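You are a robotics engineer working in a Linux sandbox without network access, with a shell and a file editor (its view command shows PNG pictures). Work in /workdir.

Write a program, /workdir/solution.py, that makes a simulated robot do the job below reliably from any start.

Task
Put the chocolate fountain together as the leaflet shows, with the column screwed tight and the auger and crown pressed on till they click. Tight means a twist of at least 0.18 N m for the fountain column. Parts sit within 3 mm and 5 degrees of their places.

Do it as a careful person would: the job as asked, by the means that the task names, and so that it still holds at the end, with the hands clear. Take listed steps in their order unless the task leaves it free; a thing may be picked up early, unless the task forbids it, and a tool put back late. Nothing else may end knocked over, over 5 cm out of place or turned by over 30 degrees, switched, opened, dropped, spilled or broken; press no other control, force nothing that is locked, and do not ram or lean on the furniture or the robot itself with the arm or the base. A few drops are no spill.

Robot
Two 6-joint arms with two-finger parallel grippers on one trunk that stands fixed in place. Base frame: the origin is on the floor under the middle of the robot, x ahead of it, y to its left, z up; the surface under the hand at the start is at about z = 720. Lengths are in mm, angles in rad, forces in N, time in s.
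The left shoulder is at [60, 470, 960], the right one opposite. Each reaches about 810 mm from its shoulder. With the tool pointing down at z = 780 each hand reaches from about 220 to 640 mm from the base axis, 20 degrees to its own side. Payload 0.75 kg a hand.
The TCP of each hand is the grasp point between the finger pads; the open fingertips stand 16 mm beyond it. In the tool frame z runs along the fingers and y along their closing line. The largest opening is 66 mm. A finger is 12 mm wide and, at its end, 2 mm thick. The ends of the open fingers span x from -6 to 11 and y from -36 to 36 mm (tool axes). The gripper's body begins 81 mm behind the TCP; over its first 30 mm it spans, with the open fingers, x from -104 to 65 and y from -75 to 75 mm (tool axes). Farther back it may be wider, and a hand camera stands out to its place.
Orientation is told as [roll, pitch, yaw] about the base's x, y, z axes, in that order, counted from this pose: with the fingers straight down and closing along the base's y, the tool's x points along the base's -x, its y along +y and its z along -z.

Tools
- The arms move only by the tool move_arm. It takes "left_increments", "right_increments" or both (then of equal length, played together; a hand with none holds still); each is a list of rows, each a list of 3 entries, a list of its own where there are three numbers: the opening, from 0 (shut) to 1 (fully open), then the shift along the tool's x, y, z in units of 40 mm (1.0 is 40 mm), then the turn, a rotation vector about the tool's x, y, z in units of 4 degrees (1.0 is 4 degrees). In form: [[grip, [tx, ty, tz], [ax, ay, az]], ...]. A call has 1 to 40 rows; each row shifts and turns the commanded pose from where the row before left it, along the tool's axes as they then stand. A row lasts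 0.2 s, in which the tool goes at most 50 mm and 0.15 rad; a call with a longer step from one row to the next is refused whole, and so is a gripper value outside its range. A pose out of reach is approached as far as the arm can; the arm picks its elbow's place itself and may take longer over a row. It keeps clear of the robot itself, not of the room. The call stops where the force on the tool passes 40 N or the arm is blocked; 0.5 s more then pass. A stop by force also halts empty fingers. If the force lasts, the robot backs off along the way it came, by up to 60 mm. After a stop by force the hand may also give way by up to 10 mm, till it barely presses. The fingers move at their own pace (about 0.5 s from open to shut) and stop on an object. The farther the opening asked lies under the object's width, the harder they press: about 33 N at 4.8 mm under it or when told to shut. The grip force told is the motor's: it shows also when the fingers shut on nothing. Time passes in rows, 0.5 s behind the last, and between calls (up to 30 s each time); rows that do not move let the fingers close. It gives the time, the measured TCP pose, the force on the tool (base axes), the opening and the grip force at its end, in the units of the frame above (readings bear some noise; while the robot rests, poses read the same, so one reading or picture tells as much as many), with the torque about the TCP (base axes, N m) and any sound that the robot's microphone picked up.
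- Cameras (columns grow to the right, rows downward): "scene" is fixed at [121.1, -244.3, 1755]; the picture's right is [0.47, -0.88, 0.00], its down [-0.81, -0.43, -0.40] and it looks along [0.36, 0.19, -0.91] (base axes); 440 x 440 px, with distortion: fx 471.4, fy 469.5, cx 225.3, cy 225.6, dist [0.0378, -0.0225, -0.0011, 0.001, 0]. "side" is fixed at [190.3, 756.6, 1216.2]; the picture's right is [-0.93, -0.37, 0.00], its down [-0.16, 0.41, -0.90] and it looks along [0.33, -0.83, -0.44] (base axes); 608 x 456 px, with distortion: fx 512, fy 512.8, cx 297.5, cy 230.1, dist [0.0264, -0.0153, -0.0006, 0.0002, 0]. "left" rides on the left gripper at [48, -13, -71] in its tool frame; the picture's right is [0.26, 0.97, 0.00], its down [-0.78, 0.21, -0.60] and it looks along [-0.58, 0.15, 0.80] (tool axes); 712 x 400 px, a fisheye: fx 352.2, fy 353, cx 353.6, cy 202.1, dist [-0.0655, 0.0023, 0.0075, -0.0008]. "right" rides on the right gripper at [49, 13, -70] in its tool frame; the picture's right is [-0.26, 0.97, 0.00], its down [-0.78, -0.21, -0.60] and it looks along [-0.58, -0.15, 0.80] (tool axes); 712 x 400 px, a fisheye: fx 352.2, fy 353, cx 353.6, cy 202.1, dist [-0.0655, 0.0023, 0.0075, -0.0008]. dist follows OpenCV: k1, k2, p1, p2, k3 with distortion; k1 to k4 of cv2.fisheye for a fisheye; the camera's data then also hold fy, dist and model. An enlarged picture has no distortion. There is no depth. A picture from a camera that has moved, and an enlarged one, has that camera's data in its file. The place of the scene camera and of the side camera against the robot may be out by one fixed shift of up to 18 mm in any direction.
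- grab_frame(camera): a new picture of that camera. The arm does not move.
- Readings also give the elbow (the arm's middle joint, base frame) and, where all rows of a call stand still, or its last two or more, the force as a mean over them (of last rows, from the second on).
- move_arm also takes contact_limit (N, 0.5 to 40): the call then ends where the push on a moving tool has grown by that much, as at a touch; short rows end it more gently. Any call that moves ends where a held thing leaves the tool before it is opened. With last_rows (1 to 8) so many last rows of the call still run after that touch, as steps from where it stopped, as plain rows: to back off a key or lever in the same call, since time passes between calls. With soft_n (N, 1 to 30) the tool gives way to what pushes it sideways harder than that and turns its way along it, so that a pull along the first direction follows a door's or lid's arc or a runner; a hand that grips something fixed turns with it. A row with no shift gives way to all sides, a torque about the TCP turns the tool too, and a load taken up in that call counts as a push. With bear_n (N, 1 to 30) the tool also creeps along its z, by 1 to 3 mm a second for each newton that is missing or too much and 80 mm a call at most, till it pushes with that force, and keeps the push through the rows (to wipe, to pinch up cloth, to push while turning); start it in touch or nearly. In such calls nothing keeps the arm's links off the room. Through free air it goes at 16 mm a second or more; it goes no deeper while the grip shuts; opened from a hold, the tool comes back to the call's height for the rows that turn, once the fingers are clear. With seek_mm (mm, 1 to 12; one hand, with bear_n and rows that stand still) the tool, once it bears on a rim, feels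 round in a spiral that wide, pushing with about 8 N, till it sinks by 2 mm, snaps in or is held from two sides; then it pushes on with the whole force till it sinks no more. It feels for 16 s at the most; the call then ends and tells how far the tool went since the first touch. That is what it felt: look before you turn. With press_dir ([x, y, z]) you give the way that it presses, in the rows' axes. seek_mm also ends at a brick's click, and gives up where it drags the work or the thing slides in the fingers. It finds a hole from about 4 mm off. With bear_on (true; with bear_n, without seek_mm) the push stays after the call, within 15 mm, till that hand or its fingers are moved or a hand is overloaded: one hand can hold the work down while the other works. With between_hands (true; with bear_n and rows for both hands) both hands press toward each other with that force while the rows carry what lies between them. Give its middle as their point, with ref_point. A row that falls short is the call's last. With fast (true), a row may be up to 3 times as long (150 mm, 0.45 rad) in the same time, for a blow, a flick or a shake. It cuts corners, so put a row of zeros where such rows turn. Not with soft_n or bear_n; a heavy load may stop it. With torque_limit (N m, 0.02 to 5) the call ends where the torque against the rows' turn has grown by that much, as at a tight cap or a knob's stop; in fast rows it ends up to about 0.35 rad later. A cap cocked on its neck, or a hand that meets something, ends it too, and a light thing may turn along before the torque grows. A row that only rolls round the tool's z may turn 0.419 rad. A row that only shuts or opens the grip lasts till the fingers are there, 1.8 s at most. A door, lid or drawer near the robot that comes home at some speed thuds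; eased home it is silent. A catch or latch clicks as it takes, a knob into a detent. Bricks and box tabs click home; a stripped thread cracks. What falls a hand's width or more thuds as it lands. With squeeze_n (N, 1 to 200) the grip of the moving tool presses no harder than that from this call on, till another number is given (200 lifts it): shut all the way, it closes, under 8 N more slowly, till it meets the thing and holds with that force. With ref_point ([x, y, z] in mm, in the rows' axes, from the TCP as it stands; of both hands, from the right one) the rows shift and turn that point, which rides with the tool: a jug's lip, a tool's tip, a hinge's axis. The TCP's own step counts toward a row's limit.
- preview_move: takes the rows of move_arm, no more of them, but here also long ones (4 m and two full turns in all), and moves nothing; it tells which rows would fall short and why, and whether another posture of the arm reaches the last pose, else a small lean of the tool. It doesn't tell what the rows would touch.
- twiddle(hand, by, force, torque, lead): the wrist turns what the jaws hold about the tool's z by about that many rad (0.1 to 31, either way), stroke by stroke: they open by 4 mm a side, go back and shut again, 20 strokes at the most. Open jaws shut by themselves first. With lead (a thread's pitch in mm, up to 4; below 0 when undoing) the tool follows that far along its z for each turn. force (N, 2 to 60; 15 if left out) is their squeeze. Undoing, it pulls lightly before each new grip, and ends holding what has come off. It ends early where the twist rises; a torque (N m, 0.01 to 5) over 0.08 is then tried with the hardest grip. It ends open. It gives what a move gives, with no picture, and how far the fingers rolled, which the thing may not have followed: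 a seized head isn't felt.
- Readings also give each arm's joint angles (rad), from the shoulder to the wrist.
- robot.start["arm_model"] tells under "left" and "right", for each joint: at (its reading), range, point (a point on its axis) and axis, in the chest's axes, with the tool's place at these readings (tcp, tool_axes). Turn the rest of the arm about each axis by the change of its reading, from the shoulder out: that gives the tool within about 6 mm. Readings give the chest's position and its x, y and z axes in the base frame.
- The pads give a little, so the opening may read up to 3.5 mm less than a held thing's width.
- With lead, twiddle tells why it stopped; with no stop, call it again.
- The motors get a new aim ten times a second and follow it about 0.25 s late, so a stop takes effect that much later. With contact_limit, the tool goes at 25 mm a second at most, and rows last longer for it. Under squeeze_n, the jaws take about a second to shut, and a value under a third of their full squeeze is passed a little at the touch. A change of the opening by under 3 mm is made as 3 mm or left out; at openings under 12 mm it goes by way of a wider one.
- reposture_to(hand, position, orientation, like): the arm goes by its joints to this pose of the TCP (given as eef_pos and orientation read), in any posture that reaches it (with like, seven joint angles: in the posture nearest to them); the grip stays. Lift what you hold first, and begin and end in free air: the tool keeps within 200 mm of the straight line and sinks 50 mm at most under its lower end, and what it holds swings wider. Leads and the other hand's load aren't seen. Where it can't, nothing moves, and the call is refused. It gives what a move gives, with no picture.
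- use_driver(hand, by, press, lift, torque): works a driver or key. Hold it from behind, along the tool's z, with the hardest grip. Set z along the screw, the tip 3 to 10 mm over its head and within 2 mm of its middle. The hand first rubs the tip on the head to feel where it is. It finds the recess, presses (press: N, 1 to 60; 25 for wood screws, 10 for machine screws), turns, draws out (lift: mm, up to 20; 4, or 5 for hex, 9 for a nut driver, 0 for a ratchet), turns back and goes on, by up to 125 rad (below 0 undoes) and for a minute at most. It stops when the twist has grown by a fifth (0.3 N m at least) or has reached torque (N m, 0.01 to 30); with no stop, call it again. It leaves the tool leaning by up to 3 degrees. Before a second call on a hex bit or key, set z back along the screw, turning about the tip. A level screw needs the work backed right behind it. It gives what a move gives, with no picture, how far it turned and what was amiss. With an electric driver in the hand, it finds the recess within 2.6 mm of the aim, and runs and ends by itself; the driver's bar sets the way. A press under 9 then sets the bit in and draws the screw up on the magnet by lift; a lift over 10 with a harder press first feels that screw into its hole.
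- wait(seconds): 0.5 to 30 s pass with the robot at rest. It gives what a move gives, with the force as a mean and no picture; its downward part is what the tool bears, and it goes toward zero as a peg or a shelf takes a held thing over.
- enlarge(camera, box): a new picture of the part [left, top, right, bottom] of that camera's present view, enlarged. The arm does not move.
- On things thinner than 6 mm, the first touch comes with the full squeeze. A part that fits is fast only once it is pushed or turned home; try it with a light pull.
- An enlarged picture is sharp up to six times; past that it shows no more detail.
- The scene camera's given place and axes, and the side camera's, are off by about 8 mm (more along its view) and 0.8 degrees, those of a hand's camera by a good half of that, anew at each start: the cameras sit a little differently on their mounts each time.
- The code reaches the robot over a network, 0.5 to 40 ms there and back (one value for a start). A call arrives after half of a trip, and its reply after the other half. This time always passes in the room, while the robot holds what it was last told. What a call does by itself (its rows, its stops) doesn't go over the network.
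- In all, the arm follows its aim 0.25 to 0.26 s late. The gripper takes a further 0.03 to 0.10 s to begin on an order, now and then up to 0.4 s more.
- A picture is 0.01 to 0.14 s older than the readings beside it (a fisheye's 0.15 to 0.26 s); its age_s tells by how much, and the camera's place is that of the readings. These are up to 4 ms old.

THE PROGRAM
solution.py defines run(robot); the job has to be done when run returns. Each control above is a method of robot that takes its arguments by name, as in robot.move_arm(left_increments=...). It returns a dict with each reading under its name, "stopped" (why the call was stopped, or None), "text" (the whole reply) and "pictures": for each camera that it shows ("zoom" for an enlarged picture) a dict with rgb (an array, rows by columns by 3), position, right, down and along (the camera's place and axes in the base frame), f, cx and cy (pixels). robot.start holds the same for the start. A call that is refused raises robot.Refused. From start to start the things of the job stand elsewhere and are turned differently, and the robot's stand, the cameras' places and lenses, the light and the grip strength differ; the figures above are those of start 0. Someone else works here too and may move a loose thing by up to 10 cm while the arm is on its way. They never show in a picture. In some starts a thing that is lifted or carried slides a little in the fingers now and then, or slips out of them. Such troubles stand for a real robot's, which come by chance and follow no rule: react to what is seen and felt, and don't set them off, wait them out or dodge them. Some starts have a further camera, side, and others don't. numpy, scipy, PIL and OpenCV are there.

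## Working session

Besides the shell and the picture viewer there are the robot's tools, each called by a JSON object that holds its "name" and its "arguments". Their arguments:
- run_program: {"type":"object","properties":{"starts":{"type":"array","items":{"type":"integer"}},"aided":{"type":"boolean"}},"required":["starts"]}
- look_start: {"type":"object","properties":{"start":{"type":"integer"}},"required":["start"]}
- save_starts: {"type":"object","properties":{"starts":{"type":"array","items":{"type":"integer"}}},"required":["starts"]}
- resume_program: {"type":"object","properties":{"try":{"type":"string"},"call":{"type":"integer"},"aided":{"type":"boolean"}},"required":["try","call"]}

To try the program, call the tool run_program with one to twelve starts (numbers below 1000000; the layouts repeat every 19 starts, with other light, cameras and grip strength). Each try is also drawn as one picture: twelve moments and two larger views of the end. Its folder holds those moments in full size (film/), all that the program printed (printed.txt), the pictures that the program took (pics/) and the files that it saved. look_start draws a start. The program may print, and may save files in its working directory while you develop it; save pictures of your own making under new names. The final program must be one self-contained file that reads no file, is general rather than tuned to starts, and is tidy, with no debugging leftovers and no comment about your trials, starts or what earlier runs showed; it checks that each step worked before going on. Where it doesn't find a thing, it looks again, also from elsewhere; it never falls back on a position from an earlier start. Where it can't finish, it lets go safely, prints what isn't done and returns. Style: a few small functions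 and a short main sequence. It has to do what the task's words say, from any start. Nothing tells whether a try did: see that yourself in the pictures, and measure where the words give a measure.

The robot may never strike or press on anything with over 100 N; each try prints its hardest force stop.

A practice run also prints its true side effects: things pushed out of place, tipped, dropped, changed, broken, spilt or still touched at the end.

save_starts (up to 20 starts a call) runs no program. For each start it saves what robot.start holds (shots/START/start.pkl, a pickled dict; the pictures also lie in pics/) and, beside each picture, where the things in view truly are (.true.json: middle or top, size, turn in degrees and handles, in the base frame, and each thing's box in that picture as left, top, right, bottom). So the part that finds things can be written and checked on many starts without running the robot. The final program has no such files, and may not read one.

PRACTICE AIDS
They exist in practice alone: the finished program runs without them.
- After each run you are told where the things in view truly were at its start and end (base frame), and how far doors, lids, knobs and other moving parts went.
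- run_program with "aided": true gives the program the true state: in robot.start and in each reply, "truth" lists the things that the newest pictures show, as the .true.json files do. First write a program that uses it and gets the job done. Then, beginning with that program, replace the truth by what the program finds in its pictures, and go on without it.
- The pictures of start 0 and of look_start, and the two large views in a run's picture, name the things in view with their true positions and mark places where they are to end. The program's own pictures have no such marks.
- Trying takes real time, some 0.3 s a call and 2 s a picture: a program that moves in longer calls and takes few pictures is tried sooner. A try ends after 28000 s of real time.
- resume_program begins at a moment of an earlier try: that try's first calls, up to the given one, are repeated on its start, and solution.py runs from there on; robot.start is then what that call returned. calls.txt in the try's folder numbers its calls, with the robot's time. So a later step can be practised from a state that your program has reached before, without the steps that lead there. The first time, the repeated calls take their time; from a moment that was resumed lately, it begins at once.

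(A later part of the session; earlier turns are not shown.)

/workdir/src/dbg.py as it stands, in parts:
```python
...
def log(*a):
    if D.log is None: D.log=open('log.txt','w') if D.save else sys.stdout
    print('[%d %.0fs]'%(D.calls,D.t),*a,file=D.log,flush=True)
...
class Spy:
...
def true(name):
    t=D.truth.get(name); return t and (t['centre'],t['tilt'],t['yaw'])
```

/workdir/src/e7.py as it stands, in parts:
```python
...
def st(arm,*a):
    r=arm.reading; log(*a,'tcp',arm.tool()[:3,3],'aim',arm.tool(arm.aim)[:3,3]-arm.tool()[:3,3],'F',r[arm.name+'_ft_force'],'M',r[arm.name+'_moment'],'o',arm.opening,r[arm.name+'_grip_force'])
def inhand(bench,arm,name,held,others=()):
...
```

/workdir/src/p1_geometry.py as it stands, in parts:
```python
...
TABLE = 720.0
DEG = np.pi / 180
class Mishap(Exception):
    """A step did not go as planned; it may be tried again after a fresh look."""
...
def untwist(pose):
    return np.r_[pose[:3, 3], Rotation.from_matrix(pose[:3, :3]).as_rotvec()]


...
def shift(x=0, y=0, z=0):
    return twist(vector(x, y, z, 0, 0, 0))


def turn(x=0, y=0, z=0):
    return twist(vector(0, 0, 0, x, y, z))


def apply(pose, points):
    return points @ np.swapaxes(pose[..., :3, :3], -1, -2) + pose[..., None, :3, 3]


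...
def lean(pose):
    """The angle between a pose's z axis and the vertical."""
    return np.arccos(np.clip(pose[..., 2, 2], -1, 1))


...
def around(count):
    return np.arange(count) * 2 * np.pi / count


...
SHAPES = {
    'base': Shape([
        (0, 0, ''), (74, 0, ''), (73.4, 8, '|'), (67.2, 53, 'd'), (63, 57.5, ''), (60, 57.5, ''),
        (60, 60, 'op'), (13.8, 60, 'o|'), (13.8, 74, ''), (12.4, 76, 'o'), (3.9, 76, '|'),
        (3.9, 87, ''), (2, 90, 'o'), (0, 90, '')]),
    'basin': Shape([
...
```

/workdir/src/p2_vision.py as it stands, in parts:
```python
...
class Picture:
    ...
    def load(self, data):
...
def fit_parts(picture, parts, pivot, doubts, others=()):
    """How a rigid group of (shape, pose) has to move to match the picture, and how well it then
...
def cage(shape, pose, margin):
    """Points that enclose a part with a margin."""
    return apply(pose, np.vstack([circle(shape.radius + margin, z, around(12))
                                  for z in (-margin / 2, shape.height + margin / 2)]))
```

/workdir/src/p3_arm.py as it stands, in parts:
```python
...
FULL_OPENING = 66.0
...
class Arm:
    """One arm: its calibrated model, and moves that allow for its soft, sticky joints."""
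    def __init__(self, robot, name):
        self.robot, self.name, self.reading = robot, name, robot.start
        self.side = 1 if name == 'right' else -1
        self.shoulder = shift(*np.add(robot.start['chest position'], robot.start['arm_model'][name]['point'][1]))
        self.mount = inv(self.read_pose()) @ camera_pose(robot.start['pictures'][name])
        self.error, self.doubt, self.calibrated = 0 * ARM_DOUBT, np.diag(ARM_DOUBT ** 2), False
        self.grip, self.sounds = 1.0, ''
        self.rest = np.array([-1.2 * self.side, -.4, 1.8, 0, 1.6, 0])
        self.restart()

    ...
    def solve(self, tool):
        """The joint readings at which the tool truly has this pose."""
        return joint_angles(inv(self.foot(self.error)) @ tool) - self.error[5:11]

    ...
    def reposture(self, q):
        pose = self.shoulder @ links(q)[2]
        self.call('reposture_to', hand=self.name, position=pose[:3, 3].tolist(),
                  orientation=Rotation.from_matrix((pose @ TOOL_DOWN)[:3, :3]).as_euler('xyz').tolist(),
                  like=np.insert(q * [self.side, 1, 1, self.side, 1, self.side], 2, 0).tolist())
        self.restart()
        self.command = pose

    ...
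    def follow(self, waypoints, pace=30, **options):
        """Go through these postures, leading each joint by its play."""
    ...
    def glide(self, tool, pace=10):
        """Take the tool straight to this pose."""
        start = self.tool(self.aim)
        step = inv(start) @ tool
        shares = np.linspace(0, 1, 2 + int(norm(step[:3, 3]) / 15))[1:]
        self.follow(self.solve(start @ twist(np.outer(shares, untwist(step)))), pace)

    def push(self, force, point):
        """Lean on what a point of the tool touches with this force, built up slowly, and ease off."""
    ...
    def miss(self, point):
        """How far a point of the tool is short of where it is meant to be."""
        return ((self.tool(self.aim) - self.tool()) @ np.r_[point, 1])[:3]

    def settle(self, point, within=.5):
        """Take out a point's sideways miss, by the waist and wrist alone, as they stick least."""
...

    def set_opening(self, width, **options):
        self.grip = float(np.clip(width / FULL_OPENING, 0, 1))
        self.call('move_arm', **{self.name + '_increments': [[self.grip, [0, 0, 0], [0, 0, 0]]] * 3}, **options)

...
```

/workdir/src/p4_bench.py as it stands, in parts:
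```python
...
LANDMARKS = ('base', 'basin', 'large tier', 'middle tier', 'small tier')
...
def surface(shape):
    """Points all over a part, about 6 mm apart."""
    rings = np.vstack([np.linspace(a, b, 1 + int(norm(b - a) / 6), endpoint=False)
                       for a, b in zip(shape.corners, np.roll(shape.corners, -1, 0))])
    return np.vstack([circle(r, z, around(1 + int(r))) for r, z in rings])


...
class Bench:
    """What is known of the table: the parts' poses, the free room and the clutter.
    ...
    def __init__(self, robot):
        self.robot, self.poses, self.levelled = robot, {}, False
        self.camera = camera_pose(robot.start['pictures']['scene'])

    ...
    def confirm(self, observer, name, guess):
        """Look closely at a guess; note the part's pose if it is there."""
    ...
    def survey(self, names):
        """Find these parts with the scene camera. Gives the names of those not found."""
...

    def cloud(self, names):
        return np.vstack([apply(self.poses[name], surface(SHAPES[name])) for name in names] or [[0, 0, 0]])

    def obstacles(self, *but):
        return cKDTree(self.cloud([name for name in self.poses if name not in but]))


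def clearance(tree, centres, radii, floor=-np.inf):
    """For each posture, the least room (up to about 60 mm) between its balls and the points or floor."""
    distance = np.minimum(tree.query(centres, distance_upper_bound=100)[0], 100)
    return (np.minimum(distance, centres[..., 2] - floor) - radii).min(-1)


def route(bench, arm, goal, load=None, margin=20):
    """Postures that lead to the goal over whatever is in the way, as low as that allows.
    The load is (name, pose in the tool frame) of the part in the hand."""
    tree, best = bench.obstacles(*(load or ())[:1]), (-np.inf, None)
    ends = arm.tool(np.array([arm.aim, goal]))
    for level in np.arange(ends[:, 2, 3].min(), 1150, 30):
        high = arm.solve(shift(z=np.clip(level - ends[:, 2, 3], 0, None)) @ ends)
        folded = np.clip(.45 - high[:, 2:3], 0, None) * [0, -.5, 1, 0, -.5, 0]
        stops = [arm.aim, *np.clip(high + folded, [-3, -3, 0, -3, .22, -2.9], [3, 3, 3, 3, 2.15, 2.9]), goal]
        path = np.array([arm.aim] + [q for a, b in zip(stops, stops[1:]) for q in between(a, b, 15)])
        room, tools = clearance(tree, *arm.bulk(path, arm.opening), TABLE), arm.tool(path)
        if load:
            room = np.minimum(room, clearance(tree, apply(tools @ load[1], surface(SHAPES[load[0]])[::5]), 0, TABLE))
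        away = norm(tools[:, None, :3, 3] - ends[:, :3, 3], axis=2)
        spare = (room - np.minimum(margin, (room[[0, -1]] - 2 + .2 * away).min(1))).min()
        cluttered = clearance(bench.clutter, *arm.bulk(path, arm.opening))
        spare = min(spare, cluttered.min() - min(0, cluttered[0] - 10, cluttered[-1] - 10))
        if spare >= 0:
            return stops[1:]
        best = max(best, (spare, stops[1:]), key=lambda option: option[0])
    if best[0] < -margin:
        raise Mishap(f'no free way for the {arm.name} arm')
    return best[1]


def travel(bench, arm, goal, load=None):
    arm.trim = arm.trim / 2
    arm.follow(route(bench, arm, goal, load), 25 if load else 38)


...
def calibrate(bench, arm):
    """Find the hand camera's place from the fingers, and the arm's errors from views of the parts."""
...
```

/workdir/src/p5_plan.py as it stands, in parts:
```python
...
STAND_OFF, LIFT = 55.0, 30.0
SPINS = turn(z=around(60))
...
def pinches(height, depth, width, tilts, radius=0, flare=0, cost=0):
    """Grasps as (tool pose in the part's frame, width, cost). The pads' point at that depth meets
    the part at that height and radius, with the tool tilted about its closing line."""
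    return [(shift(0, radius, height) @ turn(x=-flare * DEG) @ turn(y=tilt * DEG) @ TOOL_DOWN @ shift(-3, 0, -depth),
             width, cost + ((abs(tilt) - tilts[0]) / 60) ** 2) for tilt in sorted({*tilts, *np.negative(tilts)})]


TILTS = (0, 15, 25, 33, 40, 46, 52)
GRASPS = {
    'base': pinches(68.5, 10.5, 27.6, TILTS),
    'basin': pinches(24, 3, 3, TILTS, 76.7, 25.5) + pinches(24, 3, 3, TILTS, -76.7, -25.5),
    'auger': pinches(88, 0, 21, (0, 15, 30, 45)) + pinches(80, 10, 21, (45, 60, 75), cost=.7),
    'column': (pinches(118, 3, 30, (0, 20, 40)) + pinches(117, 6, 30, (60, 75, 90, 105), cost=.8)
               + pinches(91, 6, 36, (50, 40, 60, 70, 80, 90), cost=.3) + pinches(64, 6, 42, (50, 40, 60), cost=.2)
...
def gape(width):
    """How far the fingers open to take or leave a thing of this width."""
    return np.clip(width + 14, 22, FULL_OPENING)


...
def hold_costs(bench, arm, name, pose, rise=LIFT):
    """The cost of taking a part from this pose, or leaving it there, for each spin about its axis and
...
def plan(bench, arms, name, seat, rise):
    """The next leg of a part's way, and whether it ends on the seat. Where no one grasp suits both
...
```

```bash
cd /workdir && python3 - <<'EOF'
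p='src/p3_arm.py'; s=open(p).read()
s=s.replace("self.grip, self.sounds = 1.0, ''","self.grip, self.sounds = 1.0, ''\n        self.load, self.held = None, None        # the name of the part in the hand, and its pose in the tool frame")
s=s.replace('''    def set_opening(self''','''    def close_in(self, tool):
        """Bring the open hand along itself to this pose, taking out its miss on the way."""
        self.glide(tool @ shift(z=-18), 8)
        self.settle((0, 0, 10), 1)
        self.glide(shift(z=self.miss((0, 0, 10))[2]) @ tool, 4)
        self.settle((0, 0, 10), 1)

    def set_opening(self''')
open(p,'w').write(s)
p='src/p4_bench.py'; s=open(p).read()
s=s.replace("def route(bench, arm, goal, load=None, margin=20):","def route(bench, arm, goal, margin=20):")
s=s.replace('''as low as that allows.
    The load is (name, pose in the tool frame) of the part in the hand."""''','''as low as that allows."""''')
s=s.replace("bench.obstacles(*(load or ())[:1])","bench.obstacles(arm.load)")
s=s.replace('''        if load:
            room = np.minimum(room, clearance(tree, apply(tools @ load[1], surface(SHAPES[load[0]])[::5]), 0, TABLE))''','''        if arm.load:
            points = apply(tools @ arm.held, surface(SHAPES[arm.load])[::5])
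            room = np.minimum(room, clearance(tree, points, 0, TABLE))''')
s=s.replace("def travel(bench, arm, goal, load=None):","def travel(bench, arm, goal):").replace("route(bench, arm, goal, load), 25 if load else 38","route(bench, arm, goal), 25 if arm.load else 38")
s=s.replace("self.robot, self.poses, self.levelled = robot, {}, False","self.robot, self.poses, self.built, self.levelled = robot, {}, ['base'], False")
s=s.replace('''    def cloud(self''','''    def parts(self, names):
        return [(SHAPES[name], self.poses[name]) for name in names]

    def cloud(self''')
open(p,'w').write(s)
p='src/p5_plan.py'; s=open(p).read()
s=s.replace("    'base': pinches(68.5, 10.5, 27.6, TILTS),\n","")
open(p,'w').write(s)
EOF
cat > src/p6_handle.py <<'EOF'
# ---------------------------------------------------------------- handling

# For each part in turn: what it goes on, its seat's height on that, and the heights above the seat
# at which it comes to an edge that it has to pass.
STEPS = {
    'basin': ('base', 60, [16]),
    'auger': ('base', 76, [14]),
    'column': ('base', 63.6, [124, 15]),
    'large tier': ('column', 34, [84, 28]),
    'middle tier': ('column', 62, [56, 26]),
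    'small tier': ('column', 88, [30]),
    'crown': ('column', 124, [8]),
}


def seat_of(bench, name):
    mate, height, _ = STEPS[name]
    return bench.poses[mate] @ shift(z=height)


def spun_like(pose, other):
    """The pose, turned about its own axis to face as the other does."""
    x, y = (inv(pose) @ other)[:2, 0]
    return pose @ turn(z=np.arctan2(y, x))


def in_hand(arm):
    return [(SHAPES[arm.load], arm.tool() @ arm.held)] if arm.load else []


def see_load(bench, arm, picture):
    """Measure how the part lies in the hand."""
    tool = arm.tool()
    change, match = fit_parts(picture, in_hand(arm), tool[:3, 3], np.diag([2, 2, 2, .07, .07, .07]),
                              bench.parts(bench.built))
    if match < .6:
        raise Mishap(f'the {arm.load} is not seen in the hand')
    arm.held = inv(tool) @ change @ tool @ arm.held


def see_fountain(bench, picture, mate, others):
    """Measure where the fountain stands, and then, more finely, the part of it that takes the next."""
    change, match = fit_parts(picture, bench.parts(bench.built), bench.poses['base'][:3, 3],
                              np.diag([3, 3, 1, .002, .002, .002]), others)
    if match < .55:
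        raise Mishap('the fountain is not where it was')
    for name in bench.built:
        bench.poses[name] = change @ bench.poses[name]
    rest = bench.parts(name for name in bench.built if name != mate)
    change, match = fit_parts(picture, bench.parts([mate]), bench.poses[mate][:3, 3],
                              np.diag([.5, .5, .5, .005, .005, .005]), others + rest)
    if match > .55:
        bench.poses[mate] = change @ bench.poses[mate]


def take(bench, name, leg):
    """Look at the part from close by, grasp it, lift it and see how it lies in the hand."""
    arm = leg.arm
    arm.grip = 1.0
    travel(bench, arm, arm.solve(leg.start @ leg.grasp @ shift(z=-STAND_OFF)))
    if not bench.confirm(arm, name, leg.start):
        raise Mishap(f'the {name} is not where it was')
    tool = bench.poses[name] @ leg.grasp
    arm.set_opening(gape(leg.width))
    arm.close_in(tool)
    arm.set_opening(0)
    if not .7 * leg.width - 1 < arm.opening < leg.width + 4:
        raise Mishap(f'the fingers missed the {name}')
    arm.load, arm.held = name, inv(arm.tool()) @ bench.poses[name]
    arm.glide(shift(z=LIFT) @ tool, 6)
    see_load(bench, arm, arm.picture(cage(*in_hand(arm)[0], 12)))


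def let_go(bench, arm):
    """Open the hand and back it off."""
    if arm.load:
        bench.poses[arm.load] = arm.tool() @ arm.held
    arm.glide(shift(z=np.clip(-arm.miss((0, 0, 0))[2] - 1, 0, 10)) @ arm.tool(arm.aim), 4)
    arm.load = None
    arm.set_opening(gape(arm.opening))
    arm.glide(arm.tool(arm.aim) @ shift(z=-STAND_OFF), 8)
    arm.set_opening(FULL_OPENING)


def lower(arm, seat, height, pace=4):
    """Take the held part straight to this height over its seat. Gives how far it stays above that."""
    arm.glide(shift(z=height) @ seat @ inv(arm.held), pace)
    return -arm.miss(arm.held[:3, 3])[2]


def set_down(bench, leg):
    """Put the held part on the table."""
    arm, name = leg.arm, leg.arm.load
    travel(bench, arm, arm.solve(shift(z=LIFT) @ leg.end @ inv(arm.held)))
    see_load(bench, arm, arm.picture(cage(*in_hand(arm)[0], 12)))
    lower(arm, leg.end, -1.5 - lower(arm, leg.end, 10), 3)
    let_go(bench, arm)
    if not bench.confirm(arm, name, leg.end):
        raise Mishap(f'the {name} did not stay where it was put')


def line_up(bench, arm, height):
    """Centre the held part over its seat, by sight. Gives the seat."""
    name = arm.load
    picture = arm.picture(np.vstack([cage(*part, 8) for part in in_hand(arm) + bench.parts(bench.built[:2][-1:])]))
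    see_load(bench, arm, picture)
    see_fountain(bench, picture, STEPS[name][0], in_hand(arm))
    seat = spun_like(seat_of(bench, name), arm.tool(arm.aim) @ arm.held)
    lower(arm, seat, height)
    arm.settle(arm.held[:3, 3])
    return seat


def put_on(bench, leg, rise):
    """Bring the held part over the fountain and lower it past each edge to its seat."""
    arm, name, seat = leg.arm, leg.arm.load, leg.end
    travel(bench, arm, arm.solve(shift(z=rise) @ seat @ inv(arm.held)))
    for edge in STEPS[name][2]:
        if lower(arm, seat, edge + 7, 6) > 5:
            raise Mishap(f'the {name} met something on its way down')
        seat = line_up(bench, arm, edge + 5)
        st(arm,'lined',edge)
        lower(arm, seat, edge - 5, 3)
        st(arm,'entered')
    lower(arm, seat, {'column':6}.get(name,-1))
    st(arm,'seated')
EOF
cat > src/e8.py <<'EOF'
def st(arm,*a):
    r=arm.reading; arm.robot.grab_frame(camera=arm.name); p=arm.held[:3,3] if arm.load else (0,0,0)
    log(*a,'pos',(arm.tool()@np.r_[p,1])[:3].round(1),'miss',arm.miss(p).round(1),'F',r[arm.name+'_ft_force'],'M',r[arm.name+'_moment'],'o',arm.opening,true(arm.load or 'column'),true('base')[::2])
def screw(bench,arms):
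    costs=np.array([hold_costs(bench,a,'column',bench.poses['column'],5) for a in arms]); best=(np.inf,)
    for n in (30,24,18,14,10,7):
        c=np.max([np.roll(costs,i,1) for i in range(n+1)],0)+12/n; a,i,k=np.unravel_index(c.argmin(),c.shape); best=min(best,(c.min(),n,a,i,k))
    _,n,a,i,k=best; log('SCREW',best); arm=arms[a]; grasp,width,_=GRASPS['column'][k]
    if norm(arms[1-a].aim-arms[1-a].rest)>.2: travel(bench,arms[1-a],arms[1-a].rest)
    bench.poses['column']=bench.poses['column']@SPINS[i]
    travel(bench,arm,arm.solve(bench.poses['column']@grasp@shift(z=-STAND_OFF)))
    bench.confirm(arm,'column',bench.poses['column']); pose=bench.poses['column']
    pose=spun_like(shift(*bench.poses['base'][:2,3],pose[2,3]),pose)
    arm.set_opening(gape(width)); arm.close_in(pose@grasp)
    for stroke in range(int(200/n)):
        arm.set_opening(0); st(arm,'shut')
        qs=arm.solve(shift(z=-3)@pose@turn(z=-around(60)[:n+1])@grasp)
        for part in np.array_split(qs,2):
            arm.follow(part,30); st(arm,'turned')
        arm.set_opening(gape(width))
        bench.confirm(arm,'column',pose); pose=spun_like(shift(*bench.poses['column'][:3,3]),pose); log('seen',pose[:3,3],lean(bench.poses['column'])/DEG)
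        arm.follow(arm.solve(pose@turn(z=-around(60)[n::-1])@grasp),35); arm.settle((0,0,0),1)
    let_go(bench,arm)
def run(robot):
    robot=Spy(robot)
    arms=[Arm(robot,'right'),Arm(robot,'left')]; bench=Bench(robot)
    for a in arms: a.reposture(a.rest)
    bench.survey([*LANDMARKS,'crown','column','auger'])
    for a in arms[::-1]: calibrate(bench,a); travel(bench,a,a.rest)
    try:
      for name in STEPS:
        last=False
        while not last:
            seat=seat_of(bench,name); rise=bench.cloud(bench.built)[:,2].max()-seat[2,3]+10
            leg,last=plan(bench,arms,name,seat,rise); arm=leg.arm; log('PLAN',name,arm.name,leg.cost,last)
            for a in arms:
                if a is not arm and norm(a.aim-a.rest)>.2: travel(bench,a,a.rest)
            take(bench,name,leg); log('held',(untwist(leg.grasp@arm.held)*[1,1,1,57.3,57.3,57.3]).round(1))
            if not last: set_down(bench,leg)
        put_on(bench,leg,rise)
        if name in('auger','crown'):
            arm.sounds=''
            for f in (18,24,30,35):
                T=arm.push(np.array([0,0,-f]),arm.held[:3,3]); st(arm,'pushed',f,arm.sounds)
                if arm.sounds: break
        let_go(bench,arm); bench.built.append(name); st(arm,'END',true(name))
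        if name=='column': screw(bench,arms)
    except Mishap as e: print('MISHAP',e); return
    travel(bench,arm,arm.rest)
EOF
./mk p1_geometry p2_vision p3_arm p4_bench p5_plan p6_handle dbg e8
```

```text
(no output)
```

{"name": "run_program", "arguments": {"starts": [19,27], "aided": true}}

```text
start 19: the program ran to its end; ended at 222 s after 137 calls; force stops 0; side effects: fountain column is still touched; picture: runs/014_start19/film.png
truly, at the start (base frame, mm): fountain base middle [584.0, -121.0, 765.0], turned -145.0 degrees; fountain basin middle [406.0, -358.0, 738.0], turned -167.0 degrees; large fountain tier middle [365.0, -18.0, 735.0], turned 71.0 degrees; middle fountain tier middle [527.0, 70.0, 735.0], turned 89.0 degrees; small fountain tier middle [547.0, 238.0, 735.0], turned -99.0 degrees; fountain auger middle [569.0, -385.0, 790.0], turned 109.0 degrees; fountain column middle [381.0, -203.0, 742.0], turned -178.0 degrees; fountain crown middle [388.0, 295.0, 732.0], turned -71.0 degrees; drying peg middle [569.0, -385.0, 733.0], turned 109.0 degrees
truly, at the end (base frame, mm): fountain base middle [584.0, -121.0, 765.0], turned -145.0 degrees; fountain basin middle [585.0, -120.0, 798.0], turned 169.0 degrees; large fountain tier middle [365.0, -18.0, 735.0], turned 71.0 degrees; middle fountain tier middle [527.0, 70.0, 735.0], turned 89.0 degrees; small fountain tier middle [547.0, 238.0, 735.0], turned -99.0 degrees; fountain auger middle [584.0, -121.0, 852.0], turned 102.0 degrees; fountain column middle [585.0, -122.0, 975.0], turned -96.0 degrees; fountain crown middle [388.0, 295.0, 732.0], turned -71.0 degrees; drying peg middle [567.0, -386.0, 733.0], turned 109.0 degrees; tea towel middle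 [852.0, -284.0, 721.0], its own corners [[993.0, -413.0, 722.0], [984.0, -153.0, 721.0], [721.0, -159.0, 721.0], [730.0, -419.0, 721.0]], 100% lying open; fountain leaflet middle [852.0, 136.0, 853.0], turned -87.0 degrees; tub lid middle [410.0, 726.0, 774.0], turned 124.0 degrees
MISHAP the fountain is not where it was

start 27: the program ran to its end; ended at 129 s after 65 calls; force stops 0; side effects: fountain basin is still touched; picture: runs/014_start27/film.png
truly, at the start (base frame, mm): fountain base middle [384.0, -165.0, 765.0], turned 0.0 degrees; fountain basin middle [373.0, -386.0, 738.0], turned 145.0 degrees; large fountain tier middle [456.0, 58.0, 735.0], turned -180.0 degrees; middle fountain tier middle [585.0, -47.0, 735.0], turned -15.0 degrees; small fountain tier middle [638.0, 123.0, 735.0], turned -53.0 degrees; fountain auger middle [616.0, -439.0, 790.0], turned 91.0 degrees; fountain column middle [619.0, -196.0, 742.0], turned -168.0 degrees; fountain crown middle [450.0, 190.0, 732.0], turned 40.0 degrees; drying peg middle [616.0, -439.0, 733.0], turned 91.0 degrees
truly, at the end (base frame, mm): fountain base middle [384.0, -165.0, 765.0], turned 0.0 degrees; fountain basin middle [380.0, -163.0, 815.0], turned 165.0 degrees; large fountain tier middle [456.0, 58.0, 735.0], turned -180.0 degrees; middle fountain tier middle [585.0, -47.0, 735.0], turned -15.0 degrees; small fountain tier middle [638.0, 123.0, 735.0], turned -53.0 degrees; fountain auger middle [616.0, -439.0, 790.0], turned 91.0 degrees; fountain column middle [619.0, -196.0, 742.0], turned -168.0 degrees; fountain crown middle [450.0, 190.0, 732.0], turned 40.0 degrees; drying peg middle [616.0, -439.0, 733.0], turned 91.0 degrees; tea towel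 middle [847.0, -306.0, 721.0], its own corners [[982.0, -442.0, 722.0], [985.0, -181.0, 721.0], [722.0, -175.0, 721.0], [719.0, -436.0, 721.0]], 100% lying open; tub lid middle [451.0, 723.0, 774.0], turned 122.0 degrees
MISHAP the basin is not seen in the hand
```

```bash
cd /workdir && ls && wc -l src/*.py && cat mk
```

```text
__pycache__
cal.py
cal2.py
data
dev.py
fing.py
geo.py
mk
off.py
pics
runs
sag.py
sh.py
shots
solution.py
src
start0
t_aug.py
t_col.py
t_g2.py
t_guess.py
t_plan.py
t_spot.py
t_why.py
tmp
   36 src/dbg.py
   31 src/e1.py
   37 src/e2.py
   15 src/e3.py
   25 src/e4.py
   16 src/e5.py
   12 src/e6.py
   57 src/e7.py
   49 src/e8.py
   66 src/kin0.py
  223 src/p1_geometry.py
  191 src/p2_vision.py
  218 src/p3_arm.py
  244 src/p4_bench.py
  100 src/p5_plan.py
  126 src/p6_handle.py
 1446 total
#!/bin/bash
cd /workdir; : > solution.py; for f in "$@"; do cat src/$f.py >> solution.py; printf '\n\n' >> solution.py; done; python3 -m py_compile solution.py
```

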